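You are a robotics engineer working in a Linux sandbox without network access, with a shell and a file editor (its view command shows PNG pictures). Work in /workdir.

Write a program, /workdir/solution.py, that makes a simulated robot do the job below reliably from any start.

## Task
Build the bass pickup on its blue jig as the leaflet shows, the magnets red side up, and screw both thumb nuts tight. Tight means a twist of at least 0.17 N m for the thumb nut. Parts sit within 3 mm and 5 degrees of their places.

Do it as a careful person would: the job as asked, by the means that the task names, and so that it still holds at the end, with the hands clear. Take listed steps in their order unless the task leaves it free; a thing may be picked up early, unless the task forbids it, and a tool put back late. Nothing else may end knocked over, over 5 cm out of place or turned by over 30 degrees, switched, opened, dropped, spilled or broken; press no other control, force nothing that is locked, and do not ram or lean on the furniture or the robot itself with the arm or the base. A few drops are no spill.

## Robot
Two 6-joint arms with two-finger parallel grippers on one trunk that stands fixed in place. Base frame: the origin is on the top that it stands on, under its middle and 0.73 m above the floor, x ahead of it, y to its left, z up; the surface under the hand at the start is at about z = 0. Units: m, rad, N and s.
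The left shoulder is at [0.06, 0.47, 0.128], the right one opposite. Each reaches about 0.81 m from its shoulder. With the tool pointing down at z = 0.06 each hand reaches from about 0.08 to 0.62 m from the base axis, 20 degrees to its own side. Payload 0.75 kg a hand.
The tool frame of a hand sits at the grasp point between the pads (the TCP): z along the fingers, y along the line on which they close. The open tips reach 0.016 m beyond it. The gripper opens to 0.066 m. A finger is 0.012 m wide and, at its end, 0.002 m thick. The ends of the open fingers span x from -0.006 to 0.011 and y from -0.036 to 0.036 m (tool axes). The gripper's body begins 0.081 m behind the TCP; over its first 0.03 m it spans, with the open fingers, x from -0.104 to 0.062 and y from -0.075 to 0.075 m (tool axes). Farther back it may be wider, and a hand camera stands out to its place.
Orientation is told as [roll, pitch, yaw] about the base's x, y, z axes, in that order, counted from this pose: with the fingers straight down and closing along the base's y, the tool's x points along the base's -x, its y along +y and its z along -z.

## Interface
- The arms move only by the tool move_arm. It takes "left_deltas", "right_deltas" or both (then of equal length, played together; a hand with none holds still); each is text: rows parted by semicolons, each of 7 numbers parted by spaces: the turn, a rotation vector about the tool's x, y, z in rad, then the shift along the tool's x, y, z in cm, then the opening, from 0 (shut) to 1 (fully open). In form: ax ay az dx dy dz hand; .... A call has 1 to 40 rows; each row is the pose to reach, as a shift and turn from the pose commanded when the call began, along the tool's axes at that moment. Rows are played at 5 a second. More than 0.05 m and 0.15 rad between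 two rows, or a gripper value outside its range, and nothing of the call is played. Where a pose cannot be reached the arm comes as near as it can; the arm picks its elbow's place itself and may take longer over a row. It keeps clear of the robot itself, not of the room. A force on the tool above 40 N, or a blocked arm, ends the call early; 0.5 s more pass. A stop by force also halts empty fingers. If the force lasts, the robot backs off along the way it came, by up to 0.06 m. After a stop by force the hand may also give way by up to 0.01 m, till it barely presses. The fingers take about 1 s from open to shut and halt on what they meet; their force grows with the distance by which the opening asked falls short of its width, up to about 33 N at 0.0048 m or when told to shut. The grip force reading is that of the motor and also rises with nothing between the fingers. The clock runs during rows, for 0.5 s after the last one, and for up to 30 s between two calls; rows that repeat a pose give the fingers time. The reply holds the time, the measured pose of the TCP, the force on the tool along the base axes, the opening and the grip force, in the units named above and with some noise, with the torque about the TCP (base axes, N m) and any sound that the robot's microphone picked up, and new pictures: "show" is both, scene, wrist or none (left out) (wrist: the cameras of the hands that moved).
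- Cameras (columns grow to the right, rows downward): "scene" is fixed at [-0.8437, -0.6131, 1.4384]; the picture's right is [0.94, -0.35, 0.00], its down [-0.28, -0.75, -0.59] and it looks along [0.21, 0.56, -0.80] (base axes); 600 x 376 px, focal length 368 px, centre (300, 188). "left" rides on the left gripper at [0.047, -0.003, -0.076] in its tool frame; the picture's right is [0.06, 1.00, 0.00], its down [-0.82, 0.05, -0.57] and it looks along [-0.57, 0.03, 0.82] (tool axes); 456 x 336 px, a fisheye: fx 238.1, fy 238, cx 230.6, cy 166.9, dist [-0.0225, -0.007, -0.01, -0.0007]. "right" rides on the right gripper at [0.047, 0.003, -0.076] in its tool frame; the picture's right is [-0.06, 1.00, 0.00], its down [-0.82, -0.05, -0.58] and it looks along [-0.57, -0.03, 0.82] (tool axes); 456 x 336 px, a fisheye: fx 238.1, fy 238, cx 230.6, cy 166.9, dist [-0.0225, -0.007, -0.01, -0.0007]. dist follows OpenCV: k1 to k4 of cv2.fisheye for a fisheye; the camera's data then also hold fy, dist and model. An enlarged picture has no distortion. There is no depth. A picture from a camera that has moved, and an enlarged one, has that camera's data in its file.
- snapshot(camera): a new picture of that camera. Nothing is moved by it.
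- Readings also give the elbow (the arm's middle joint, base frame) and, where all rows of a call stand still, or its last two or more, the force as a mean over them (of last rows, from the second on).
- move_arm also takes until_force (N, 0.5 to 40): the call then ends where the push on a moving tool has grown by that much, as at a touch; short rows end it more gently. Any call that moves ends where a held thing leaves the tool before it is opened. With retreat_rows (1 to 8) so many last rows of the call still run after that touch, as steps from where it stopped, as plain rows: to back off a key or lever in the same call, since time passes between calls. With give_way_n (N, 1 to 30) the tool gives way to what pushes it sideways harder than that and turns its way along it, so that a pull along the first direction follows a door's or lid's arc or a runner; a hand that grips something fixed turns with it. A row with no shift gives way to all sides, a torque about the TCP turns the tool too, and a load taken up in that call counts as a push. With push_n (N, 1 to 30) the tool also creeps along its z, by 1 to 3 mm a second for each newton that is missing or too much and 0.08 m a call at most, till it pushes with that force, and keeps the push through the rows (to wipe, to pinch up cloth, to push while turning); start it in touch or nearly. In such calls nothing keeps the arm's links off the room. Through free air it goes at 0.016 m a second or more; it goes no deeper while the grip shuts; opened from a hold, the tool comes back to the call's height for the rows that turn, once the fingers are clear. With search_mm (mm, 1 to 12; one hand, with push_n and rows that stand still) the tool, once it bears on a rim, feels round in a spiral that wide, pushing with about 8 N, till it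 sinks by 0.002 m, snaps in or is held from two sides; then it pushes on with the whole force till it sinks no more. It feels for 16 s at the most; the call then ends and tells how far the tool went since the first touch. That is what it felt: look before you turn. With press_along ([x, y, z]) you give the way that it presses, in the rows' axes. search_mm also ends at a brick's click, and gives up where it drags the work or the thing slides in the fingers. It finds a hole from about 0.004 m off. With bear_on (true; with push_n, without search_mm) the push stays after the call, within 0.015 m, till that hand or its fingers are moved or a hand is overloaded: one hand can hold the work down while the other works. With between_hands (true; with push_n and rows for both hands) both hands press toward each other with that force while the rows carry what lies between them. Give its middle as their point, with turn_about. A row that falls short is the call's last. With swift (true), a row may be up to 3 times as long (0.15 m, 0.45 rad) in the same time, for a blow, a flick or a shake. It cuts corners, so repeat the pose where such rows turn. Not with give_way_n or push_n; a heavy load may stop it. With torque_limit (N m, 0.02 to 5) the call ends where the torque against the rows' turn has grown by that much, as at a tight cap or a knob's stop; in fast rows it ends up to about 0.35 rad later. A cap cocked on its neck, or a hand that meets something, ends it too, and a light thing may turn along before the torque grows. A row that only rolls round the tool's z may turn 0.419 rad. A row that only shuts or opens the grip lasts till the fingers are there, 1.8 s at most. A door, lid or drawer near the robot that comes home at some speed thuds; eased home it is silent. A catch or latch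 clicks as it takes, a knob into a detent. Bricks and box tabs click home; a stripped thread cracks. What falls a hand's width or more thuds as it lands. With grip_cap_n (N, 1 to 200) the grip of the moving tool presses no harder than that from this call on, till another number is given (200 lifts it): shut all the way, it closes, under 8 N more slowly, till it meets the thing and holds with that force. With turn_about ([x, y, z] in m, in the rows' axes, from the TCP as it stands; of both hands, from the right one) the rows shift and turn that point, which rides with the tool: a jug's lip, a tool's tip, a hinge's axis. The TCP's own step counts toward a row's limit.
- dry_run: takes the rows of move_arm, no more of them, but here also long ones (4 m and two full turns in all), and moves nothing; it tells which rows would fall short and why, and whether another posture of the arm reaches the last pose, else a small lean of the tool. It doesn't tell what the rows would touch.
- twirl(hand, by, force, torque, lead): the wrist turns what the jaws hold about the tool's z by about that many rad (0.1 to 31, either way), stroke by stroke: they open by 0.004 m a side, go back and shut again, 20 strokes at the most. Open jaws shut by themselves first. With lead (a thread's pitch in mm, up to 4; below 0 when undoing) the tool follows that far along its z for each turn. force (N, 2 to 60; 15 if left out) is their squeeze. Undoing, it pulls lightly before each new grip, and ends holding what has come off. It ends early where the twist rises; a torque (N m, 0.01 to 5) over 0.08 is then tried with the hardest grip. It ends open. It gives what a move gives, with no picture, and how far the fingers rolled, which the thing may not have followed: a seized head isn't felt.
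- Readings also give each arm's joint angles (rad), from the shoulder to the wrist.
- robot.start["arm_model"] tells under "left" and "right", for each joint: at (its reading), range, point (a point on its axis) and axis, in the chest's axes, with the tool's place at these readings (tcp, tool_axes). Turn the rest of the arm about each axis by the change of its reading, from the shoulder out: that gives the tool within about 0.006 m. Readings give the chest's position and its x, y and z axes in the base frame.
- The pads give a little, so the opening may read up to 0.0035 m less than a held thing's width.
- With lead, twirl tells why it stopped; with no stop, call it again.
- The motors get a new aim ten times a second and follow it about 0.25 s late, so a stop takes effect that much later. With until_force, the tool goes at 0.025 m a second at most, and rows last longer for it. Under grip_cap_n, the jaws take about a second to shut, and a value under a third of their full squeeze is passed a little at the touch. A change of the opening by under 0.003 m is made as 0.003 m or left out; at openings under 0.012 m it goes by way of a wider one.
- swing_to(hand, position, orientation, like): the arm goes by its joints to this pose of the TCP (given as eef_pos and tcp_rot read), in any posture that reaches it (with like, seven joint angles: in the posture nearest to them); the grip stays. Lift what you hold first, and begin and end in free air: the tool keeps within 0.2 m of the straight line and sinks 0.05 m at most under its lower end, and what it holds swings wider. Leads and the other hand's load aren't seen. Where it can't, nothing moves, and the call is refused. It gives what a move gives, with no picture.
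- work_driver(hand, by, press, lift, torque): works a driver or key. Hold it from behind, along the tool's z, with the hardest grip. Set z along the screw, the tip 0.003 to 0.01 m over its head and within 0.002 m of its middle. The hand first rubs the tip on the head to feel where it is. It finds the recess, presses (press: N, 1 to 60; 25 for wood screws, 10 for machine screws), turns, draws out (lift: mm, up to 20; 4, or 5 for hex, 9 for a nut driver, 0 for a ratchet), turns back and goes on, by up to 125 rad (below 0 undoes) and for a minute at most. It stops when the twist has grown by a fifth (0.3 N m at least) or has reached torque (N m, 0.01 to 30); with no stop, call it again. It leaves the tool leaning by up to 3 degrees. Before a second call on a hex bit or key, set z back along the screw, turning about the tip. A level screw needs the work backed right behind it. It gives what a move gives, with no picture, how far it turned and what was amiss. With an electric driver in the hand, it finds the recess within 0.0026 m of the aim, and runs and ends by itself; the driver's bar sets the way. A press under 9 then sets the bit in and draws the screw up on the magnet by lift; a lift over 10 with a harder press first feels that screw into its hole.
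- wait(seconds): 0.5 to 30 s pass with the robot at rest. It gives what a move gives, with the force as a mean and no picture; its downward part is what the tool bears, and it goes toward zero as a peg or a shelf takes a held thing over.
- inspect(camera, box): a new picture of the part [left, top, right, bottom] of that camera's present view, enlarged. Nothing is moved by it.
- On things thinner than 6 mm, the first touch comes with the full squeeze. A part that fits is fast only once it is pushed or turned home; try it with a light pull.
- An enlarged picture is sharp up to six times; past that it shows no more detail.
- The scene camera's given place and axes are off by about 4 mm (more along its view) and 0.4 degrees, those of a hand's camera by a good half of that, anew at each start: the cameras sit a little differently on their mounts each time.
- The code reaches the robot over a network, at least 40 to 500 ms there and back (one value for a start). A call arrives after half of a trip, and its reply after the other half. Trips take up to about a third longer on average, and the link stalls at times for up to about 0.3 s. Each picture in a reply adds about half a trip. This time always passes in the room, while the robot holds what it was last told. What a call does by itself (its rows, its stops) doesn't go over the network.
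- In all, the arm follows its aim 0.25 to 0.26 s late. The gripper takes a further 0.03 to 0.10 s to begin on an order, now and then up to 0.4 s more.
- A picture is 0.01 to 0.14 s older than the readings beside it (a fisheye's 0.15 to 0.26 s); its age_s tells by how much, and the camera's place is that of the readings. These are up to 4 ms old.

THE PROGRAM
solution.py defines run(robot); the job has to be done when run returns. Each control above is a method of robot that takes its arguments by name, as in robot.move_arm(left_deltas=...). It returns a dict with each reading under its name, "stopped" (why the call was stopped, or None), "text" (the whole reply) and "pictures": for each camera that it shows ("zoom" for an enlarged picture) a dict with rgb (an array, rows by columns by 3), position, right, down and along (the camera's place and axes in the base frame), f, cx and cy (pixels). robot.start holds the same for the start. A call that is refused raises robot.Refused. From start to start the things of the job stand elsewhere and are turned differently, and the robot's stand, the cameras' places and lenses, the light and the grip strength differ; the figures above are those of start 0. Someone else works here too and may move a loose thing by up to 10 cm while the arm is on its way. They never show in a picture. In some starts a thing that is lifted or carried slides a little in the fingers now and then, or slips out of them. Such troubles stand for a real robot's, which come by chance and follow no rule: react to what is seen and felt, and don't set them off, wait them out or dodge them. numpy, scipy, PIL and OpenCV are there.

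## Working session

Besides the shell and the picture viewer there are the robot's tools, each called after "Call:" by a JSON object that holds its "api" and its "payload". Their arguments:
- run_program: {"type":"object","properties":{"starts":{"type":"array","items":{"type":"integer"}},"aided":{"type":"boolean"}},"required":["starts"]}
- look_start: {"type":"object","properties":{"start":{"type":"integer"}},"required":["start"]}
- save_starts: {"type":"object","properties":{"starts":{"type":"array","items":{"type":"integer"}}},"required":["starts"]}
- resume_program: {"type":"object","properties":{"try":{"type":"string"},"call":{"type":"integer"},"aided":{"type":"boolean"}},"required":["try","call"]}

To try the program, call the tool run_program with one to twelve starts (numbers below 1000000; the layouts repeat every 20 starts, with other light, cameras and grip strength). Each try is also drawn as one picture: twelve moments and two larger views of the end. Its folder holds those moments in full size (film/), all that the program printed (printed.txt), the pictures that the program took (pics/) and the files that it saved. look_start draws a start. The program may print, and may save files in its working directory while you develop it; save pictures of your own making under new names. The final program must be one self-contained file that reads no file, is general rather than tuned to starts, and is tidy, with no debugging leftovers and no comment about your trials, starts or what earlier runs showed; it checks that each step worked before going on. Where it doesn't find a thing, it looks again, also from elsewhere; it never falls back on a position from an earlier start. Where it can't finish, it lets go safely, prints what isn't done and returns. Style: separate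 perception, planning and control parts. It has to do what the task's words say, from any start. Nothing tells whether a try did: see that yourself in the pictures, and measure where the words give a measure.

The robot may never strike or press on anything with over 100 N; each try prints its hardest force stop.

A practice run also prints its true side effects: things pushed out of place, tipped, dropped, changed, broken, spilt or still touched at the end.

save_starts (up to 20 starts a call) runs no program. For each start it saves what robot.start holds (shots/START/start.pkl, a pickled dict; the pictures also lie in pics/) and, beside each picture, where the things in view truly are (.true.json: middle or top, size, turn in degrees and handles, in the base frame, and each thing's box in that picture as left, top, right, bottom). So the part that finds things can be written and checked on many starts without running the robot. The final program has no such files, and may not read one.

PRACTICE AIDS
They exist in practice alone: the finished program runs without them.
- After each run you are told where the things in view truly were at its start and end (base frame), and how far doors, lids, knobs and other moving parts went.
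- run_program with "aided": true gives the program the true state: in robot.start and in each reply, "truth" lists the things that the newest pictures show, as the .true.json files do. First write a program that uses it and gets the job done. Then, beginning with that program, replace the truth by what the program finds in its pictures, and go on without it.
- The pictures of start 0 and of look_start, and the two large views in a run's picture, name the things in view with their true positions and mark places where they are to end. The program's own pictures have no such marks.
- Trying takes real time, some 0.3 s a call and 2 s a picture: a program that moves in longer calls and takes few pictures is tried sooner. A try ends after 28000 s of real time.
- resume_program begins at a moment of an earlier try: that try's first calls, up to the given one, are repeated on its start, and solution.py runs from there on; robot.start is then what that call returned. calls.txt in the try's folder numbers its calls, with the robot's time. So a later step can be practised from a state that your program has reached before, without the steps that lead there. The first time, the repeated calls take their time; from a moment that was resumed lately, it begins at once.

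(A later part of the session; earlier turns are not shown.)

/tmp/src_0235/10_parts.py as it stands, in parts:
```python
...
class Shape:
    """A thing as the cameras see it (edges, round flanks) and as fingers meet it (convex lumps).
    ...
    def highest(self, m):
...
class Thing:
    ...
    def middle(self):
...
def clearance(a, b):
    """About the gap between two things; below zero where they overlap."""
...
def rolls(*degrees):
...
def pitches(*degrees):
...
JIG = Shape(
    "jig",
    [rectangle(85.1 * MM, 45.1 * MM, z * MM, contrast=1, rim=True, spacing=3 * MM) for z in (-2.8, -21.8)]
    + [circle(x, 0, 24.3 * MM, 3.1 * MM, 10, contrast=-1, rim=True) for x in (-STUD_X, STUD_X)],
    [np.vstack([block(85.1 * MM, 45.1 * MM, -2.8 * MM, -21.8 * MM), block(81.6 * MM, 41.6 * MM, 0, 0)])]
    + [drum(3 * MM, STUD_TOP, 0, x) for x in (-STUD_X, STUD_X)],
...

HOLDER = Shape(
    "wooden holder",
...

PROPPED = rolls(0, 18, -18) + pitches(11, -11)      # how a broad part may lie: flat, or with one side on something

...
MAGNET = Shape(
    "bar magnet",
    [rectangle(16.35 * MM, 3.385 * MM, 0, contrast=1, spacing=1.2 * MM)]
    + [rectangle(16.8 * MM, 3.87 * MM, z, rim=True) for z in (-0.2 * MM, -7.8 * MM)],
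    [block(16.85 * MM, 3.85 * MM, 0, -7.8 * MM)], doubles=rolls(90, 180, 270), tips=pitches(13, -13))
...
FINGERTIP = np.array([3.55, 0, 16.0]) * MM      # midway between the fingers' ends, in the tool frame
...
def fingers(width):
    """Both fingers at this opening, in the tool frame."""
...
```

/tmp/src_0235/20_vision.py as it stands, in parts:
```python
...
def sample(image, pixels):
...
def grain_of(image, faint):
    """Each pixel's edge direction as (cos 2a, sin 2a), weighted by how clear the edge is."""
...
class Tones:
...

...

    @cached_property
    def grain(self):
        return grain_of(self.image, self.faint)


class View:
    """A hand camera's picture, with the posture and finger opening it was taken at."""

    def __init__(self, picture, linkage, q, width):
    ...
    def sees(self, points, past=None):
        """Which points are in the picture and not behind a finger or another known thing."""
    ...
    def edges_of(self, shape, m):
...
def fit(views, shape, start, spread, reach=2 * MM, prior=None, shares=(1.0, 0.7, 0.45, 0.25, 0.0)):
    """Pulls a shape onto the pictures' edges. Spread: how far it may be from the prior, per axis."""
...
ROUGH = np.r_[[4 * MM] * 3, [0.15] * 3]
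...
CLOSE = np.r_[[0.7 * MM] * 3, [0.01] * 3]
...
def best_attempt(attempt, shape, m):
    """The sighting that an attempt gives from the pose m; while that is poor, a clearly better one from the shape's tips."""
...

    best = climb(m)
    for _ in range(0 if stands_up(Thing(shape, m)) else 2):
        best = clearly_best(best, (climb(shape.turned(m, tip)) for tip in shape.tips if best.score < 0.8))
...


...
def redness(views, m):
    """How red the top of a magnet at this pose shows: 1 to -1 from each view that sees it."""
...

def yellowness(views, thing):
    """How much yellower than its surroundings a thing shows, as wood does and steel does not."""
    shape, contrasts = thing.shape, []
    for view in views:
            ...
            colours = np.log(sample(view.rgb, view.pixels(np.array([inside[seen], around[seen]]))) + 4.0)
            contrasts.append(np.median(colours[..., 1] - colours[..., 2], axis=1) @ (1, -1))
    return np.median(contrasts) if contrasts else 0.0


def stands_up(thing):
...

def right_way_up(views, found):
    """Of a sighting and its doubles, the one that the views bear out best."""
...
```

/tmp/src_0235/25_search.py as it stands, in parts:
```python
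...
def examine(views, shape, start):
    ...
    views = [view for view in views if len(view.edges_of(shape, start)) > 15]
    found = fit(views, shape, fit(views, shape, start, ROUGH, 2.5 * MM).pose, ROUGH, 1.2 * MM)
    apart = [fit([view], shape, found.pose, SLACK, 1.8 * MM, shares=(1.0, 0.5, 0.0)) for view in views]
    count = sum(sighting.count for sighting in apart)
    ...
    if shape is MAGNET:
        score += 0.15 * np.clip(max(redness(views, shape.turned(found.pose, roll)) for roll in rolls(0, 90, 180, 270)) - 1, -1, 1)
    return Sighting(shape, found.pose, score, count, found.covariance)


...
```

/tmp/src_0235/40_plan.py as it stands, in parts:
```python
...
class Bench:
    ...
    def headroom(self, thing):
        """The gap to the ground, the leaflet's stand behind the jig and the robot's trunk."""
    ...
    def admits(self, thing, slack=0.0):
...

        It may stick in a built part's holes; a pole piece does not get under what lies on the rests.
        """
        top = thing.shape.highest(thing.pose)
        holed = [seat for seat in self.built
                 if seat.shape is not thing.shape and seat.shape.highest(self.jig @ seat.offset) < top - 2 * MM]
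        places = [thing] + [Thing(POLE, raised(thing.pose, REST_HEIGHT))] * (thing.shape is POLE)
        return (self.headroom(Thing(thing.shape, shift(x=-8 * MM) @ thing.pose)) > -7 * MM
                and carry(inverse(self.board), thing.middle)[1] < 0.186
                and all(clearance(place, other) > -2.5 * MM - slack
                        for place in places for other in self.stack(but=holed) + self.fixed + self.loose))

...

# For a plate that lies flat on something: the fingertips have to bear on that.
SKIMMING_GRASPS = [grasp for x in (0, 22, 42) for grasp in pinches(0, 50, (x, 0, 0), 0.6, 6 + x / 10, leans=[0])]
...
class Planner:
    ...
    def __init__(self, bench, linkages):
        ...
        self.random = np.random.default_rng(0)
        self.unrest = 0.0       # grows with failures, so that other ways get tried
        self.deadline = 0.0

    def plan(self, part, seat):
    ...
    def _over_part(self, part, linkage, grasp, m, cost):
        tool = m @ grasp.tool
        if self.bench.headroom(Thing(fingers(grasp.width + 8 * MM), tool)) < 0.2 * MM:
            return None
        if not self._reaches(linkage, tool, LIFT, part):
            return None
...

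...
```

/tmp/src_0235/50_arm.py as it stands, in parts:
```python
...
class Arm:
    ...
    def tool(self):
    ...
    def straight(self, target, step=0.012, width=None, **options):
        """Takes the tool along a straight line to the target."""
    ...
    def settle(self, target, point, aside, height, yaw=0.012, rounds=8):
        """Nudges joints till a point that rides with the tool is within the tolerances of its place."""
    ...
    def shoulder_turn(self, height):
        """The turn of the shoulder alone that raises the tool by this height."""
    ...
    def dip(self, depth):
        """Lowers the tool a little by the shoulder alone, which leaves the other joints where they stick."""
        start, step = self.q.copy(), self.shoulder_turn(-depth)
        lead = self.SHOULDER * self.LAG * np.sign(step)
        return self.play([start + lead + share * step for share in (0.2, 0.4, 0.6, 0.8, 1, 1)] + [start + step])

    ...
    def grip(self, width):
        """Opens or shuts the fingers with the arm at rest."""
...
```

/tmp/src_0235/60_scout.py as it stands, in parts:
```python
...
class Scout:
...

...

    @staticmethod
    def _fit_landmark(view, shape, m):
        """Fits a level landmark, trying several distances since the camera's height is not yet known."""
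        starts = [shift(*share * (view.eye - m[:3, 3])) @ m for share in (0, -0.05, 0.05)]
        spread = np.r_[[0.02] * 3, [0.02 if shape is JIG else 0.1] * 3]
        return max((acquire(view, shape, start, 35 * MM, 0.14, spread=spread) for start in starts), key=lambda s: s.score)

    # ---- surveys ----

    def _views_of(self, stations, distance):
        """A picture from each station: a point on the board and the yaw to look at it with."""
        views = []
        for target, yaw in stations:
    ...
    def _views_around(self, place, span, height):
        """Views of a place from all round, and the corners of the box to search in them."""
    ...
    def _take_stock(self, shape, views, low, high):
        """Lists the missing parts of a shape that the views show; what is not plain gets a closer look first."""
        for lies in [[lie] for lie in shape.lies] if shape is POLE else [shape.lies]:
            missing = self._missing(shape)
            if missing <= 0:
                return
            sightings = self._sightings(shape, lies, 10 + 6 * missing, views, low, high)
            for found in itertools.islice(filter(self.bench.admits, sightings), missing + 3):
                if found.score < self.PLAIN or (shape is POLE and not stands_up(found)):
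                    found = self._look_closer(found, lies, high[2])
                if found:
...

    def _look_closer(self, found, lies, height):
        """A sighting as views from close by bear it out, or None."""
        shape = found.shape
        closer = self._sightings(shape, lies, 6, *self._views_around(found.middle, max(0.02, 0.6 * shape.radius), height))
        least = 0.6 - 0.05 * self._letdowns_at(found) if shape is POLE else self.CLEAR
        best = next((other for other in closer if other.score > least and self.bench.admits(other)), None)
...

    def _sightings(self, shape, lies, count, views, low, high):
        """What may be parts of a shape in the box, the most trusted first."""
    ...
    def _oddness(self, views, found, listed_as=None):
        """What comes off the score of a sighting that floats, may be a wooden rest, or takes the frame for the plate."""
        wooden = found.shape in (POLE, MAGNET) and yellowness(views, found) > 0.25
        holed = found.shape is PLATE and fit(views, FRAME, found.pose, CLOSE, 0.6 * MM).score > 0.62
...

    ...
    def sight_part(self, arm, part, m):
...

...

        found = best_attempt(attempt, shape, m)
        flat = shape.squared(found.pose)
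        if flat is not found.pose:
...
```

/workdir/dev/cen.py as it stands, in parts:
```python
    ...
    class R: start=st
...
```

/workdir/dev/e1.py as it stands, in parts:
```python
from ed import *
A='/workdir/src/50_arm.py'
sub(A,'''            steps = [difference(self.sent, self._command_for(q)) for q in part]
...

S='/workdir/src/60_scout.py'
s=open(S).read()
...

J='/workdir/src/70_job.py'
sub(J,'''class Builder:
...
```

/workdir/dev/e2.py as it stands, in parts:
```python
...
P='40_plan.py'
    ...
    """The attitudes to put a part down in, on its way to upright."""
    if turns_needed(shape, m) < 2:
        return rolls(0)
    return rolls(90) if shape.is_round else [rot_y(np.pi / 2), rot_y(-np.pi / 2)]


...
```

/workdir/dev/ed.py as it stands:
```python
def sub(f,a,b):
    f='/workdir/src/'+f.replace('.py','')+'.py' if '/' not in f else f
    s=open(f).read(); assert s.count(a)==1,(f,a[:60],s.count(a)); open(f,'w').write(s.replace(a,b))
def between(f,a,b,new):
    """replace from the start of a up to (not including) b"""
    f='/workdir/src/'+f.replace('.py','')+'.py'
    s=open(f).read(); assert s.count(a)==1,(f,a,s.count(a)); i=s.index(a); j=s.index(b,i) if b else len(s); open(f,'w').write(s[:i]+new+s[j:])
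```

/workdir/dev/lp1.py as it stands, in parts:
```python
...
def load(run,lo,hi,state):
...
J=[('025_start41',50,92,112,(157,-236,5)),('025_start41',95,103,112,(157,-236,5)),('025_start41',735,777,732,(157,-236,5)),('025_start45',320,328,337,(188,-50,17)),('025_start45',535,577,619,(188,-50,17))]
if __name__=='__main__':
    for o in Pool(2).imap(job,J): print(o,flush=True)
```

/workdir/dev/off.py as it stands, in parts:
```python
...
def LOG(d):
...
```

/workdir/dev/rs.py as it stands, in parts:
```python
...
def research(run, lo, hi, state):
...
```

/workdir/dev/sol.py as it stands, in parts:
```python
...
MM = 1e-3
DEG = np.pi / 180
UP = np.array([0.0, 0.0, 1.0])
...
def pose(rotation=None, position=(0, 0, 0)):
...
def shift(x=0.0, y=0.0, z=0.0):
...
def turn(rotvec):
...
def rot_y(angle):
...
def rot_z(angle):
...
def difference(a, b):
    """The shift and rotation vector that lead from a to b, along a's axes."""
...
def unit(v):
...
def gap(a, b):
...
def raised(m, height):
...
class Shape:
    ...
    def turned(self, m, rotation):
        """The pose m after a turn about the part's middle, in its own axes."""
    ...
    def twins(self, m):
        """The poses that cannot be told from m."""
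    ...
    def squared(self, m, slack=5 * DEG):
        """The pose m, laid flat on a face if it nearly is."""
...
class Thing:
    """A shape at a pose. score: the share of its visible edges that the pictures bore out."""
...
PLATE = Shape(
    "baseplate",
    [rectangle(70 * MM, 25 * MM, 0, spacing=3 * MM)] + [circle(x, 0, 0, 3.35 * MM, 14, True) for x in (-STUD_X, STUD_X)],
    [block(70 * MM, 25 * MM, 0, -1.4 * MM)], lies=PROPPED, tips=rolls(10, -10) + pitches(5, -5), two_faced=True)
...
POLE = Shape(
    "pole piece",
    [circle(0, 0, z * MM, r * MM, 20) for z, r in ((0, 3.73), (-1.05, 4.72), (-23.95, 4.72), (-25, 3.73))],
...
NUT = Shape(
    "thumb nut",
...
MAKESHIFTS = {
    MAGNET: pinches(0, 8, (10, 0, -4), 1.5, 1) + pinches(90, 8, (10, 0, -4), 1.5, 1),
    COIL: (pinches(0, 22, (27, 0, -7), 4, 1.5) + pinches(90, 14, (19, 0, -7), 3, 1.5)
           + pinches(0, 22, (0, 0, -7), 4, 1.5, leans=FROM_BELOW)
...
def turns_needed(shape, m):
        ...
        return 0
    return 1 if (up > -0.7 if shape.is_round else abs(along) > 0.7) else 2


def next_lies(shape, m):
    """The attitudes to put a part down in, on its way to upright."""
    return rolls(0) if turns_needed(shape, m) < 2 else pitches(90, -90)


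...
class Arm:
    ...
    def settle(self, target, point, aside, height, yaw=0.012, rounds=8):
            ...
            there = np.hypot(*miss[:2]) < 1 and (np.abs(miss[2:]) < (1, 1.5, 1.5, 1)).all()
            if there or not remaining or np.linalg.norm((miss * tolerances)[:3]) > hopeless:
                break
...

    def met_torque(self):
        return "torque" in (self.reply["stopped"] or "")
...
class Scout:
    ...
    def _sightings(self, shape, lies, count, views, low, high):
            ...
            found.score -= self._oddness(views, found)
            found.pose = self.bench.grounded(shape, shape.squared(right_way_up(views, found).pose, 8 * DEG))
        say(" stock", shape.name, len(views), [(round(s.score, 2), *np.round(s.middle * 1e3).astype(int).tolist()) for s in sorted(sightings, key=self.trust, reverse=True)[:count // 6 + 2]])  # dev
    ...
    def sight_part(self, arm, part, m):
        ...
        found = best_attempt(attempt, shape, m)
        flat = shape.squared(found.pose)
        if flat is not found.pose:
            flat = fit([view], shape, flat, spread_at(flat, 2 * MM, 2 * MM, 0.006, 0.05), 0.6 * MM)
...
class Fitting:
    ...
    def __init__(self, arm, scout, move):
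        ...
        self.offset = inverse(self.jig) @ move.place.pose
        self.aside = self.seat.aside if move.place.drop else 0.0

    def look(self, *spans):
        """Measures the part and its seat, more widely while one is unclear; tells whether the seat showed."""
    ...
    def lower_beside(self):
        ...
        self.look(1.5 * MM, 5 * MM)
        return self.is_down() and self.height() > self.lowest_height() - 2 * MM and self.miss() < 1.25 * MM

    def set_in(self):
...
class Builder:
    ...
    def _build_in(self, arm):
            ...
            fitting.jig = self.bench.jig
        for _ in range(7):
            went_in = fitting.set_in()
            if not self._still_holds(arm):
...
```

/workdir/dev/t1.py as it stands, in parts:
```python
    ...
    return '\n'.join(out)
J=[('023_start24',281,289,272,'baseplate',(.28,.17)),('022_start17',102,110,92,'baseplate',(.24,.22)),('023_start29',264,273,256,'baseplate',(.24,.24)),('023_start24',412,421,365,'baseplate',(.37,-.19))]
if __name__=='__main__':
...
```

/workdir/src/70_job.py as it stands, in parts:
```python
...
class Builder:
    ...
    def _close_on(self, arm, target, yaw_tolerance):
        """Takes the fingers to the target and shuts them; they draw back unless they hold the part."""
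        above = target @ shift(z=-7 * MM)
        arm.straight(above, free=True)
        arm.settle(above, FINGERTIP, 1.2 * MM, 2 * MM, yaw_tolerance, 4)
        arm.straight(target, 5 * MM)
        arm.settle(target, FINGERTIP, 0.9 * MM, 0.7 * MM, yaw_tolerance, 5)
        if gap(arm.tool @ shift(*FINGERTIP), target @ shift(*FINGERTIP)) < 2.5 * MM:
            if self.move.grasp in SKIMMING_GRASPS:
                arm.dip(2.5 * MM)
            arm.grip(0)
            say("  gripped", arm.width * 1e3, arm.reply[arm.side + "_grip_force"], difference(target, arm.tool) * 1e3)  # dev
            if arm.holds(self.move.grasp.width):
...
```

```bash
cd /workdir; python3 - <<'E'
import sys; sys.path.insert(0,'dev')
from ed import sub
f='/workdir/src/20_vision.py'
sub(f,'''    @cached_property
    def grain(self):
        return grain_of(self.image, self.faint)
''','''    @cached_property
    def grain(self):
        return grain_of(self.image, self.faint)

    @cached_property
    def bold_grain(self):
        return cv2.GaussianBlur(grain_of(self.image, 2.5 * self.faint), (0, 0), 1.0)
''')
sub(f,'''def right_way_up(views, found):''','''def lies_down(thing):
    return thing.shape is POLE and abs(thing.pose[2, 2]) < 0.5


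def sheen(view, poses):
    """For each pose of a lying pole piece, how plainly streaks of light run along it and end with it; nan where hidden."""
    middles, axes = poses[:, :3, :3] @ POLE.middle + poses[:, :3, 3], poses[:, :3, 2]
    along, aside = np.meshgrid(np.array([-17, -15, -10.5, -7, -2.5, 2.5, 7, 10.5, 15, 17]) * MM, np.linspace(-4.5, 4.5, 10) * MM)
    across = unit(np.cross(axes, middles - view.eye))
    pixels = view.pixels(middles[:, None] + along.reshape(-1, 1) * axes[:, None] + aside.reshape(-1, 1) * across[:, None])
    x, y = unit(pixels[:, 9] - pixels[:, 0]).T
    streaks = (sample(view.tones(POLE.tone).bold_grain, pixels) @ np.c_[y * y - x * x, -2 * x * y][..., None]).reshape(-1, *along.shape)
    body = streaks[..., 2:8].mean(axis=2)
    beyond = np.maximum(np.maximum(streaks[..., :2].mean(axis=2), streaks[..., 8:].mean(axis=2)), 0)
    return np.where(view.sees(middles), (body - beyond).mean(axis=1), np.nan)


def on_sheen(views, m):
    """Moves a lying pole piece to where its streaks of light are, which mislead a fit of its edges; also gives their mean."""
    def mean(poses):
        values = np.array([sheen(view, poses) for view in views])
        return np.nansum(values, axis=0) / (np.isfinite(values).sum(axis=0) + 0.2)

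    for step in (4 * MM, 2.5 * MM, 1.2 * MM):
        poses = np.array([shift(*step * np.array(way[:3])) @ POLE.turned(m, turn(25 * step * way[3] * m[2, :3]))
                          for way in itertools.product((0, -1, 1), (0, -1, 1), (0, -1, 1)[:1 + 2 * (len(views) > 1)], (0, -1, 1))])
        values = mean(poses)
        m = poses[np.argmax(values)]
    return m, values.max()


def right_way_up(views, found):''')
E
python3 build.py; cd dev; cat > lp2.py <<'E'
from lp1 import *
from cen import census
def job(a):
    run,lo,hi,state,p=a;p=np.array(p)*1e-3;t0=time.time()
    b,V=load(run,lo,hi,state);x,y=b.bench.board[:2,3];b.bench.loose=[t for t in b.bench.loose if np.linalg.norm(t.middle-p)>0.02]
    stack=b.bench.stack()
    for v in V: v.others=stack+b.bench.fixed+b.bench.loose
    low,high=(np.array([0.08,y-0.47,0]),np.array([x+0.2,y+0.42,b.bench.safe_height()])) if len(V)>8 else (np.r_[p[:2]-.11,0],np.r_[p[:2]+.11,b.bench.safe_height()])
    cell=1.25*MM;border=np.array([1,1,0])*(POLE.radius+3*cell);R=Relief(V,'colour',low-border,high+border+UP*9.5*MM,cell,stack)
    M=R.match(POLE,attitudes_of(POLE,[POLE.lies[1]],cell),high[2]-low[2]);out=[];ph=[];t1=time.time()
    for k,m in enumerate(itertools.islice((m for m in M if b.bench.admits(Thing(POLE,m),slack=0.001)),40)):
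        W=[v for v in V if len(v.edges_of(POLE,m))>15]
        if not W: continue
        m2,s=on_sheen(W,m);t=Thing(POLE,m2)
        f=fit(W,POLE,m2,CLOSE,0.6*MM)
        d='%d:%.2f/%.2f%s%s'%(k,s,f.score,str(np.round(t.middle*1e3).astype(int).tolist()).replace(' ',''),'' if b.bench.admits(t) else 'x')
        (out if np.linalg.norm((t.middle-p)[:2])<0.012 else ph).append((s,d))
    return '%s %d views %.0f+%.0fs TRUE %s\n    PH %s'%(run,len(V),t1-t0,time.time()-t1,' '.join(d for s,d in out[:5]),' '.join(d for s,d in sorted(ph)[::-1][:4]))
J+=[('025_start55',334,342,382,(252,-96,17)),('025_start55',375,382,382,(252,-96,17)),('022_start1',50,92,min(pickle.load(open('../runs/022_start1/states.pkl','rb'))),(157,-238,5)),('023_start21',50,92,min(pickle.load(open('../runs/023_start21/states.pkl','rb'))),(157,-238,5))]
if __name__=='__main__':
    for o in Pool(2).imap(job,J): print(o,flush=True)
E
time python3 lp2.py
```

```text
025_start41 20 views 4+2s TRUE 10:0.50/0.57[158,-235,7] 11:0.50/0.58[158,-236,7] 12:0.32/0.50[158,-241,10] 33:0.34/0.41[158,-228,7]
    PH 8:0.23/0.31[246,-429,68] 0:0.22/0.26[218,-194,17] 1:0.17/0.24[219,-155,8]x 39:0.16/0.17[152,-59,90]
025_start41 4 views 1+1s TRUE 1:0.50/0.65[159,-236,4] 2:0.51/0.46[159,-236,7] 3:0.29/0.36[159,-228,3]
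    PH 6:0.16/0.12[229,-173,6]x 0:0.15/0.30[224,-192,7]x 13:0.14/0.25[224,-212,74] 20:0.13/0.14[220,-213,72]
025_start41 20 views 4+2s TRUE 11:0.46/0.57[158,-236,7] 28:0.46/0.56[158,-235,7] 39:0.40/0.43[157,-227,7]
    PH 21:0.41/0.61[388,274,16] 10:0.40/0.43[392,204,12] 33:0.37/0.49[391,203,13] 1:0.27/0.28[278,-180,16]
025_start45 4 views 1+1s TRUE 0:0.41/0.55[190,-52,14]
    PH 7:0.11/0.18[210,-54,11] 2:0.09/0.18[224,-133,38] 3:0.09/0.24[224,-133,38] 25:0.07/0.17[190,-73,65]
025_start45 20 views 4+3s TRUE 13:0.36/0.44[192,-47,25]
    PH 6:0.41/0.50[395,276,17] 7:0.40/0.52[396,206,15] 16:0.38/0.19[326,82,58]x 8:0.37/0.21[323,80,54]x
025_start55 4 views 1+2s TRUE 8:0.56/0.66[252,-95,17]
    PH 3:0.23/0.23[210,-156,7]x 17:0.22/0.12[211,-156,17] 2:0.22/0.14[266,-157,15] 6:0.21/0.32[271,-183,12]
025_start55 4 views 1+1s TRUE 2:0.50/0.48[253,-96,18]
    PH 0:0.19/0.24[209,-149,7]x 1:0.15/0.24[269,-149,6]x 9:0.13/0.19[270,-143,17] 5:0.13/0.20[222,-168,43]
022_start1 20 views 4+2s TRUE 6:0.54/0.53[157,-237,7]
    PH 0:0.34/0.24[218,-196,17] 1:0.28/0.22[221,-158,16] 4:0.28/0.29[242,-432,66]x 10:0.28/0.28[243,-431,67]x
023_start21 20 views 4+2s TRUE 4:0.52/0.49[157,-238,7] 7:0.52/0.50[157,-238,7] 19:0.51/0.50[156,-237,7]
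    PH 27:0.47/0.36[393,208,13]x 24:0.44/0.52[389,273,12]x 12:0.44/0.31[395,271,16]x 21:0.39/0.27[395,202,20]x
real	0m21.383s
user	0m38.454s
sys	0m1.580s
```

```bash
cd /workdir; python3 - <<'E'
import sys; sys.path.insert(0,'dev')
from ed import sub
f='/workdir/src/20_vision.py'
sub(f,'''def yellowness(views, thing):
    """How much yellower than its surroundings a thing shows, as wood does and steel does not."""
''','''def tint(views, thing):
    """How much brighter (in logarithms) and how much yellower than its surroundings a thing shows."""
''')
sub(f,'''            contrasts.append(np.median(colours[..., 1] - colours[..., 2], axis=1) @ (1, -1))
    return np.median(contrasts) if contrasts else 0.0
''','''            contrasts.append((1, -1) @ np.median(colours @ np.array([(0, 1, 0), (0, 1, -1)]).T, axis=1))
    return np.median(contrasts, axis=0) if contrasts else np.zeros(2)
''')
sub(f,'''    for _ in range(0 if stands_up(Thing(shape, m)) else 2):''','''    for _ in range(0 if shape is POLE else 2):''') if False else None
f='/workdir/src/25_search.py'
sub(f,'''    found = fit(views, shape, fit(views, shape, start, ROUGH, 2.5 * MM).pose, ROUGH, 1.2 * MM)
''','''    if views and lies_down(Thing(shape, start)):
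        return fit_lying(views, start)
    found = fit(views, shape, fit(views, shape, start, ROUGH, 2.5 * MM).pose, ROUGH, 1.2 * MM)
    if shape is MAGNET:
        found = right_way_up(views, found)
''')
sub(f,'''        score += 0.15 * np.clip(max(redness(views, shape.turned(found.pose, roll)) for roll in rolls(0, 90, 180, 270)) - 1, -1, 1)
''','''        score += 0.15 * np.clip(max(redness(views, found.pose), -3 * tint(views, found)[0]) - 1, -1, 1)
''')
f='/workdir/src/20_vision.py'
sub(f,'''def on_sheen(views, m):
    """Moves a lying pole piece to where its streaks of light are, which mislead a fit of its edges; also gives their mean."""
''','''def fit_lying(views, m):
    """Places and scores a lying pole piece by its streaks of light, which mislead a fit of its edges alone."""
''')
sub(f,'''    return m, values.max()
''','''    return replace(fit(views, POLE, m, CLOSE, 0.6 * MM), score=values.max() + 0.25)
''')
sub(f,'''    for _ in range(0 if stands_up(Thing(shape, m)) else 2):''','''    for _ in range(0 if shape is POLE and (stands_up(best) or lies_down(best)) else 2):''') if False else None
f='/workdir/src/60_scout.py'
sub(f,'''yellowness(views, found) > 0.25''','''tint(views, found)[1] > 0.25''')
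sub(f,'''        for lies in [[lie] for lie in shape.lies] if shape is POLE else [shape.lies]:
            missing''','''        for lies in self._kinds_of_lie(shape):
            missing''')
sub(f,'''                if found.score < self.PLAIN or (shape is POLE and not stands_up(found)):
                    found = self._look_closer(found, lies, high[2])''','''                if found.score < self.PLAIN or lies_down(found):
                    found = self._look_closer(found, max(21 * MM, min(high[2], found.middle[2] + 10 * MM)))''')
sub(f,'''    def _look_closer(self, found, lies, height):
        """A sighting as views from close by bear it out, or None."""
        shape = found.shape
        closer = self._sightings(shape, lies, 6, *self._views_around(found.middle, max(0.02, 0.6 * shape.radius), height))
''','''    @staticmethod
    def _kinds_of_lie(shape):
        """A standing pole piece and a lying one look too unlike to be searched for in one go."""
        return [[lie] for lie in shape.lies] if shape is POLE else [shape.lies]

    def _look_closer(self, found, height):
        """A sighting as views from close by bear it out, or None."""
        shape = found.shape
        around = self._views_around(found.middle, max(0.02, 0.6 * shape.radius), height)
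        closer = sorted((other for lies in self._kinds_of_lie(shape) for other in self._sightings(shape, lies, 6, *around)),
                        key=self.trust, reverse=True)
''')
sub(f,'''            sightings = self._sightings(shape, lies, 10 + 6 * missing, views, low, high)''','''            sightings = self._sightings(shape, lies, (40 if shape is POLE else 10) + 6 * (missing - (shape is POLE) * min(missing, 5)), views, low, high)''') if False else None
sub(f,'''            sightings = self._sightings(shape, lies, 10 + 6 * missing, views, low, high)''','''            sightings = self._sightings(shape, lies, 60 if shape is POLE else 10 + 6 * missing, views, low, high)''')
sub(f,'''        found = best_attempt(attempt, shape, m)
        flat''','''        found = fit_lying([view], m) if lies_down(part) else best_attempt(attempt, shape, m)
        if lies_down(part): say("  lying", found.score, fit([view], POLE, found.pose, CLOSE, 0.6 * MM).score, difference(m, found.pose) * 1e3)  # dev
        flat''')
f='/workdir/src/40_plan.py'
sub(f,'''        It may stick in a built part's holes; a pole piece does not get under what lies on the rests.
        """
        top = thing.shape.highest(thing.pose)
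        holed = [seat for seat in self.built
                 if seat.shape is not thing.shape and seat.shape.highest(self.jig @ seat.offset) < top - 2 * MM]
''','''        It may stick up from a built part's holes or hang on a stud; a pole piece does not get under what lies on the rests.
        """
        top = thing.shape.highest(thing.pose) - (7 if thing.shape is POLE else 2) * MM
        holed = [seat for seat in self.built if seat.shape is not thing.shape and seat.shape.highest(self.jig @ seat.offset) < top]
        others = [Thing(JIG_BLOCK, self.jig)] + self.stack(but=holed + [None]) + self.fixed + self.loose
''')
sub(f,'''                and all(clearance(place, other) > -2.5 * MM - slack
                        for place in places for other in self.stack(but=holed) + self.fixed + self.loose))''','''                and all(clearance(place, other) > -2.5 * MM - slack for place in places for other in others))''')
sub(f,'''        if self.bench.headroom(Thing(fingers(grasp.width + 8 * MM), tool)) < 0.2 * MM:
            return None
''','''        if self.bench.headroom(Thing(fingers(grasp.width + 8 * MM), tool)) < (-2 if grasp in SKIMMING_GRASPS else 0.2) * MM:
            return None
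        cost += 4 * sum(gap(tool @ shift(*FINGERTIP), other @ shift(*FINGERTIP)) < 9 * MM and abs(tool[:3, 1] @ other[:3, 1]) > 0.94
                        for other in self.blocked)
''')
sub(f,'''        self.unrest = 0.0       # grows with failures, so that other ways get tried
''','''        self.unrest = 0.0       # grows with failures, so that other ways get tried
        self.blocked = []       # poses that the fingers could not get to, for something unknown in their way
''')
sub(f,'''# For a plate that lies flat on something: the fingertips have to bear on that.''','''# For a plate with an edge on the board or the jig: the fingertips have to bear on that.''')
f='/workdir/src/10_parts.py'
sub(f,'''HOLDER = Shape(''','''JIG_BLOCK = Shape("jig without its studs", [], JIG.lumps[:1])

HOLDER = Shape(''')
sub(f,'''PROPPED = rolls(0, 18, -18) + pitches(11, -11) ''','''PROPPED = rolls(0, 18, -18, 34, -34) + pitches(11, -11, 20, -20) ''')
f='/workdir/src/50_arm.py'
sub(f,'''        start, step = self.q.copy(), self.shoulder_turn(-depth)
''','''        start, step = np.where(self.SHOULDER, self.q, self.aim), self.shoulder_turn(-depth)
''')
f='/workdir/src/70_job.py'
sub(f,'''        above = target @ shift(z=-7 * MM)
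        arm.straight(above, free=True)
        arm.settle(above, FINGERTIP, 1.2 * MM, 2 * MM, yaw_tolerance, 4)
        arm.straight(target, 5 * MM)
        arm.settle(target, FINGERTIP, 0.9 * MM, 0.7 * MM, yaw_tolerance, 5)
        if gap(arm.tool @ shift(*FINGERTIP), target @ shift(*FINGERTIP)) < 2.5 * MM:
            if self.move.grasp in SKIMMING_GRASPS:
                arm.dip(2.5 * MM)
            arm.grip(0)
''','''        skimming = self.move.grasp in SKIMMING_GRASPS
        target = raised(target, 2 * MM * skimming)
        above = target @ shift(z=-7 * MM)
        if arm.straight(above, free=True):
            arm.settle(above, FINGERTIP, 1.2 * MM, 2 * MM, yaw_tolerance, 4)
        if not arm.is_pressing() and arm.straight(target, 5 * MM):
            arm.settle(target, FINGERTIP, 0.9 * MM, 0.7 * MM, yaw_tolerance, 5)
        if gap(arm.tool @ shift(*FINGERTIP), target @ shift(*FINGERTIP)) > 2.5 * MM:
            self.planner.blocked += [target] * arm.is_pressing()
        else:
            if skimming:
                arm.dip(4.5 * MM)
            arm.grip(0)
''')
E
python3 build.py; cd dev; cat > fs.py <<'E'
"""force readings after settle nudges at picks that succeeded"""
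from off import *
import re
for run in sorted(glob.glob('/workdir/runs/025_start*')):
    n=0;F={}
    for name,kw,r in LOG(run)[1:]:
        n+=1
        if name=='move_arm':
            s='left' if 'left_deltas' in kw else 'right';F[n]=r[s+'_ft_force']
    V=[F[int(l[1:].split()[0])] for l in open(run+'/dev.txt') if ' settle ' in l and 'True' in l and int(l[1:].split()[0]) in F]
    N=np.sort(np.linalg.norm(V,axis=1));Z=np.sort(np.array(V)[:,2]);print(run[-2:],len(V),'|F| 50/90/max',N[len(N)//2].round(1),N[int(.9*len(N))].round(1),N[-3:].round(1),'Fz max',Z[-3:])
E
python3 fs.py
```

```text
41 34 |F| 50/90/max 1.3 2.5 [2.7 3.1 4.3] Fz max [0.5 0.6 0.8]
42 94 |F| 50/90/max 1.2 2.5 [3.7 3.7 4.5] Fz max [0.6 0.7 0.7]
44 15 |F| 50/90/max 1.0 1.8 [1.7 1.8 2.2] Fz max [0.2 0.5 0.7]
45 36 |F| 50/90/max 1.3 2.9 [4.  4.7 6.7] Fz max [0.9 1.1 1.1]
46 26 |F| 50/90/max 1.8 3.2 [3.2 4.4 6. ] Fz max [0.6 1.1 5.9]
48 2 |F| 50/90/max 0.3 0.3 [0.2 0.3] Fz max [0.1 0.3]
49 7 |F| 50/90/max 1.5 1.8 [1.7 1.7 1.8] Fz max [-0.3  0.1  1.5]
50 32 |F| 50/90/max 1.4 2.6 [2.9 3.4 4. ] Fz max [0.6 0.7 1. ]
54 77 |F| 50/90/max 1.1 2.4 [4.3 5.1 5.6] Fz max [0.8 1.  1. ]
55 84 |F| 50/90/max 1.4 2.6 [3.8 3.9 4. ] Fz max [0.6 0.8 1.1]
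57 29 |F| 50/90/max 1.4 3.5 [3.5 3.9 4. ] Fz max [0.7 0.8 1.5]
59 2 |F| 50/90/max 1.1 1.1 [0.4 1.1] Fz max [-0.2 -0.1]
```

```bash
cd /workdir; python3 - <<'E'
import sys; sys.path.insert(0,'dev')
from ed import sub
f='/workdir/src/50_arm.py'
sub(f,'''            if there or not remaining or np.linalg.norm((miss * tolerances)[:3]) > hopeless:''','''            if there or not remaining or self.is_pressing() or np.linalg.norm((miss * tolerances)[:3]) > hopeless:''')
sub(f,'''    def met_torque(self):''','''    def is_pressing(self):
        """Whether the hand has come down on something."""
        return self.reply[self.side + "_ft_force"][2] > 7 or "force on the tool" in (self.reply["stopped"] or "")

    def met_torque(self):''')
f='/workdir/src/70_job.py'
sub(f,'''        return self.is_down() and self.height() > self.lowest_height() - 2 * MM and self.miss() < 1.25 * MM
''','''        self.leeway += 0.08 * MM
        return self.is_down() and self.height() > self.lowest_height() - 2.5 * MM and self.miss() < self.leeway
''')
sub(f,'''        self.aside = self.seat.aside if move.place.drop else 0.0
''','''        self.aside = self.seat.aside if move.place.drop else 0.0
        self.leeway = 1.2 * MM      # how far off its guide a part may be dropped; it grows with each try
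''')
sub(f,'''        for _ in range(7):
            went_in''','''        for _ in range(12 if fitting.aside else 7):
            went_in''')
E
python3 build.py; cd dev; cat > t1.py <<'E'
from rs import *
import sol,sys,time
from multiprocessing import Pool
def job(a):
    run,lo,hi,state,shape,place,span,*true=a;out=[]
    sol.say=lambda *a:out.append(' '.join(map(sol._fmt,a))) if shape in str(a[1]) else None
    b,V,T=research(run,lo,hi,state);sh=SHAPES[shape]
    V=[v for v in V if abs(v.lens.focal-V[-1].lens.focal)<1]
    true=np.array(true[0])*1e-3 if true else None
    b.bench.loose=[p for p in b.bench.loose if p.shape is not sh or (sh is POLE and np.linalg.norm(p.middle-true)>0.02)]
    if sh is POLE: b.scout._missing=lambda s:1-len([p for p in b.bench.loose if p not in keep]);keep=list(b.bench.loose)
    if sh is MAGNET: b.scout._missing=lambda s:1-len(b.scout._listed(s))
    place=np.r_[place,0.03];t=time.time()
    b.scout._views_around=lambda p,s,h:(V[:4],np.r_[p[:2]-s,0],np.r_[p[:2]+s,h])
    b.scout._take_stock(sh,*b.scout._views_around(place,span,b.bench.safe_height())) if sh is POLE else b.scout.search_around(sh,place,span,b.bench.safe_height())
    out.append('%s views %d %.0fs '%(run,len(V),time.time()-t)+str([(np.round(np.array(t['centre'])*1e3).tolist(),t.get('yaw'),t.get('tilt')) for t in (T or []) if t['name']==shape and np.linalg.norm(np.array(t['centre'][:2])-place[:2])<span+.02 and sh is not POLE]))
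    for p in b.scout._listed(sh)[-1:]:
        t=time.time();m=b.planner.plan(p,[s for s in SEATS if s.shape is sh and s not in b.bench.built][0])
        out.append('  part %s up %s score %.2f plan %.1fs %s'%(np.round(p.middle*1e3),p.pose[2,:3].round(2),p.score,time.time()-t,m and sol._fmt(describe(b,m))+(' SKIM' if m.grasp in SKIMMING_GRASPS else '')))
    return '\n'.join(out)
J=[('025_start59',107,114,92,'baseplate',(.286,.128),.11),('025_start48',104,111,92,'baseplate',(.308,.064),.11),('025_start49',161,168,148,'spacer frame',(.329,.058),.11),
('025_start44',217,224,203,'bar magnet',(.383,.135),.11),('025_start44',226,233,203,'bar magnet',(.419,.193),.02),
('025_start41',95,103,112,'pole piece',(.16,-.236),.05,(160,-236,5)),('025_start45',320,328,337,'pole piece',(.19,-.05),.05,(190,-50,17))]
if __name__=='__main__':
    for o in Pool(2).imap(job,[J[int(k)] for k in sys.argv[1:]] or J): print(o,flush=True)
E
time python3 t1.py | cut -c1-220
```

```text
 stock baseplate 4 ((0.89 254 199 20) (0.38 315 205 38) (0.33 366 209 27) (0.29 315 242 27))
025_start59 views 4 8s [([254.0, 197.0, 21.0], -88.0, 16)]
  part [254. 199.  20.] up [0.01 0.28 0.96] score 0.89 plan 0.1s (left seat cost 11.04 lean 16.20 0.00 open 64.00 drop 0.00 [320.8 82.8 56.8]) SKIM
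 stock baseplate 4 ()
025_start48 views 4 5s [([247.0, 142.0, 22.0], -87.0, 165)]
 stock spacer frame 4 ((0.89 338 130 42) (0.60 337 148 35) (0.53 338 112 47) (0.42 338 94 52))
025_start49 views 4 16s [([332.0, 123.0, 43.0], -90.0, 16)]
  part [338. 130.  42.] up [-0.27  0.01  0.96] score 0.89 plan 0.1s (left seat cost 2.41 lean 24.75 9.00 open 64.00 drop 0.00 [327.2 50.4 59.3])
 stock bar magnet 4 ((0.84 419 193 17) (0.47 400 207 11) (0.38 324 199 16) (0.36 312 189 16))
025_start44 views 4 12s [([320.0, 55.0, 46.0], -89.0, 0), ([417.0, 194.0, 16.0], -38.0, 90)]
  part [419. 193.  17.] up [ 0.02 -0.98  0.18] score 0.84 plan 7.7s None
 stock bar magnet 4 ((0.87 419 193 16) (0.79 414 197 16) (0.40 414 186 16) (0.35 398 206 16))
025_start44 views 4 3s [([417.0, 194.0, 16.0], -38.0, 90)]
  part [419. 193.  16.] up [-0.   -0.99  0.17] score 0.87 plan 4.4s None
 stock pole piece 4 ((0.62 166 -233 12) (0.56 166 -240 13) (0.39 152 -239 13) (0.34 201 -191 62))
 stock pole piece 4 ((0.53 166 -234 15) (0.42 152 -239 13) (0.41 167 -250 14))
 stock pole piece 4 ((0.76 159 -236 6) (0.76 160 -235 7) (0.75 160 -235 6))
025_start41 views 4 9s []
  part [ 159. -236.    6.] up [0. 1. 0.] score 0.76 plan 12.0s None
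 stock pole piece 4 ((0.34 183 -42 25) (0.30 182 -36 75) (0.25 217 -62 95) (-0.09 189 -31 93))
 stock pole piece 4 ((0.51 198 -43 25) (0.38 184 -42 25))
 stock pole piece 4 ((0.69 191 -52 17))
025_start45 views 4 9s []
  part [191. -52.  17.] up [-0.  1. -0.] score 0.69 plan 2.4s (right SPOT cost 4.36 lean 15.00 0.00 open 14.50 drop 0.00 [236.0 -64.2 30.8])
real	0m50.264s
user	1m29.938s
sys	0m1.003s
```

```bash
cd /workdir; python3 - <<'E'
import sys; sys.path.insert(0,'dev')
from ed import sub
f='/workdir/src/40_plan.py'
sub(f,'''    MAGNET: pinches(0, 8, (10, 0, -4), 1.5, 1) + pinches(90, 8, (10, 0, -4), 1.5, 1),
''','''    MAGNET: (pinches(0, 8, (10, 0, -4), 1.5, 1) + pinches(90, 8, (10, 0, -4), 1.5, 1)
             + [replace(grasp, tool=rot_z(90 * DEG) @ grasp.tool) for grasp in pinches(0, 34, (0, 0, -4), -0.8)]),
''')
sub(f,'''    return 1 if (up > -0.7 if shape.is_round else abs(along) > 0.7) else 2
''','''    return 1 if (up > -0.7 if shape.is_round or shape is MAGNET else abs(along) > 0.7) else 2
''')
sub(f,'''    return rolls(0) if turns_needed(shape, m) < 2 else pitches(90, -90)
''','''    if turns_needed(shape, m) < 2:
        return rolls(0)
    return rolls(90, -90) if shape is MAGNET else pitches(90, -90)
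''')
f='/workdir/src/60_scout.py'
sub(f,'''shape.squared(right_way_up(views, found).pose, 8 * DEG))''','''shape.squared(right_way_up(views, found).pose, (14 if shape is MAGNET else 8) * DEG))''')
sub(f,'''        flat = shape.squared(found.pose)
''','''        flat = shape.squared(found.pose, (12 if shape is MAGNET else 5) * DEG)
''')
E
python3 build.py; cd dev; cat > t4.py <<'E'
from rs import *
import sol,sys,time
from collections import Counter
b,V,T=research('025_start41',571,572,570)
b.bench.loose=[p for p in b.bench.loose if p.shape is not POLE]
m=shift(.159,-.236,.006)@rot_y(np.pi/2)@shift(*-POLE.middle);p=Thing(POLE,m);b.bench.loose.append(p);P=b.planner;seat=SEATS[13]
print(len(b.bench.free_spots),b.bench.board[:3,3]);C=Counter()
for name in('_over_part','_over_spot','_over_seat','_to_seat'):
    def w(f,name=name):
        def g(*a):
            t=time.process_time();r=f(*a);C[name,r is not None]+=1;C[name,'t']+=time.process_time()-t;return r
        return g
    setattr(P,name,w(getattr(P,name)))
for lab,fn in(('seat',lambda:P._to_seat(p,m,seat)),('up',lambda:P._to_spot(p,seat,rolls(0))),('same',lambda:P._to_spot(p,seat,[pose(POLE.twins(m)[0,:3,:3])]))):
    P.deadline=time.process_time()+30;t=time.time();C.clear();r=fn();print(lab,round(time.time()-t,1),r and sol._fmt(describe(b,r)),dict(C))
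E
python3 t4.py & python3 t1.py 3 4 | cut -c1-200; wait
```

```text
42 [0.32 0.04 0.04]
seat 0.0 None {('_over_part', False): 176, ('_over_part', 't'): 0.009696303000000017, ('_to_seat', False): 1, ('_to_seat', 't'): 0.01958556900000008}
up 0.1 None {('_over_part', False): 206, ('_over_part', 't'): 0.009206731999999884}
same 0.7 (right SPOT cost 1.76 lean 15.00 0.00 open 23.50 drop 0.00 [230.3 28.9 30.8]) {('_over_part', False): 1353, ('_over_part', 't'): 0.24031275599999757, ('_over_part', True): 6, ('_over_spot', False): 25, ('_over_spot', 't'): 0.4626711640000001, ('_over_spot', True): 2}
 stock bar magnet 4 ((0.84 419 193 16) (0.47 400 207 16) (0.38 324 199 16) (0.36 312 189 16))
025_start44 views 4 12s [([320.0, 55.0, 46.0], -89.0, 0), ([417.0, 194.0, 16.0], -38.0, 90)]
  part [419. 193.  16.] up [ 0. -1.  0.] score 0.84 plan 12.1s None
 stock bar magnet 4 ((0.87 419 193 16) (0.79 414 197 16) (0.40 414 186 16) (0.35 398 206 16))
025_start44 views 4 3s [([417.0, 194.0, 16.0], -38.0, 90)]
  part [419. 193.  16.] up [-0. -1.  0.] score 0.87 plan 12.1s None
```

```bash
cd /workdir/dev; cat > t5.py <<'E'
from rs import *
import sol
b,V,T=research('025_start48',104,111,92);b.bench.loose=[p for p in b.bench.loose if p.shape is not PLATE]
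print([(t['name'],t['centre'],t.get('tilt')) for t in T if t['name'] in('thumb nut','baseplate')],[(p.shape.name,np.round(p.middle*1e3)) for p in b.bench.loose if p.shape is NUT])
st=b.bench.stack()
for v in V: v.others=st+b.bench.fixed+b.bench.loose
place=np.array([.308,.064]);low,high=np.r_[place-.11,0],np.r_[place+.11,b.bench.safe_height()];shape=PLATE
cell=2.5*MM;border=np.array([1,1,0])*(shape.radius+3*cell);R=Relief(V,'colour',low-border,high+border+UP*.05,cell,st)
for k,m in enumerate(R.match(shape,attitudes_of(shape,shape.lies,cell),high[2])[:60]):
    t=Thing(shape,m)
    if np.linalg.norm(t.middle[:2]-(.249,.139))<0.02:
        f=examine(V,shape,m);print(k,np.round(t.middle*1e3),m[2,:3].round(2),b.bench.admits(t,.005),'->',np.round(f.middle*1e3),f.pose[2,:3].round(2),round(f.score,2),b.bench.admits(f),[(o.shape.name,round(clearance(f,o)*1e3,1)) for o in b.bench.things() if clearance(f,o)<0.002])
E
python3 t5.py
```

```text
[('baseplate', [0.247, 0.142, 0.022], 165), ('thumb nut', [0.219, 0.111, 0.022], 70)] [('thumb nut', array([128.,  45.,  13.])), ('thumb nut', array([238., 110.,  25.]))]
0 [249. 137.  26.] [0. 0. 1.] True -> [249. 137.  25.] [0.   0.11 0.99] 0.58 False [('jig', np.float64(-1.2)), ('thumb nut', np.float64(-3.2))]
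```

```bash
cd /workdir; ls src dev runs | head -120; wc -l src/*
```

```text
dev:
a.py
b.py
c.py
cal.py
cal0.pkl
cal1.pkl
cal2.pkl
cal6.pkl
cb.py
cen.py
common.py
crop.py
cs.py
dims.py
drill.py
drill_body.py
e.py
e1.py
e2.py
e6.py
e7.py
e8.py
e9.py
ed.py
fing.py
fs.py
fv.py
harness.py
hp.pkl
hp.py
hp2.pkl
hp2.py
hp3.py
hp4.pkl
hp4.py
hp5.py
hp6.py
known0.pkl
known1.pkl
known2.pkl
known6.pkl
lay.py
lint.py
lp1.py
lp2.py
mon.sh
np24.py
nut1.py
nut2.py
nuts.py
off.py
ov.py
pd1.pkl
pd1.py
pd2.pkl
pd2.py
pd3.py
pd4.py
pd5.py
pd6.pkl
pd6.py
pd7.py
pt.py
pv.py
raw.py
recon.py
recon2.py
rs.py
rv.py
sc1.pkl
sc1.py
sc2.py
shapes.py
sm.py
sol.py
surv.py
sv.py
t1.py
t2.py
t3.py
t4.py
t5.py
tr.py

runs:
002_start1
003_start0
004_start0
005_start0
005_start13
006_start0
006_start21
006_start42
007_start2
008_start2
009_start0
009_start1
009_start2
009_start6
010_start0
010_start16
010_start2
011_start2
012_start2
012_start3
012_start4
013_start5
013_start6
013_start7
014_start5
014_start6
014_start7
015_start5
015_start7
015_start8
016_start5
016_start7
016_start8
017_start5
   112 src/00_head.py
   325 src/10_parts.py
   347 src/20_vision.py
   133 src/25_search.py
    89 src/30_kin.py
    58 src/35_calib.py
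   352 src/40_plan.py
   266 src/50_arm.py
   356 src/60_scout.py
   400 src/70_job.py
  2438 total
```

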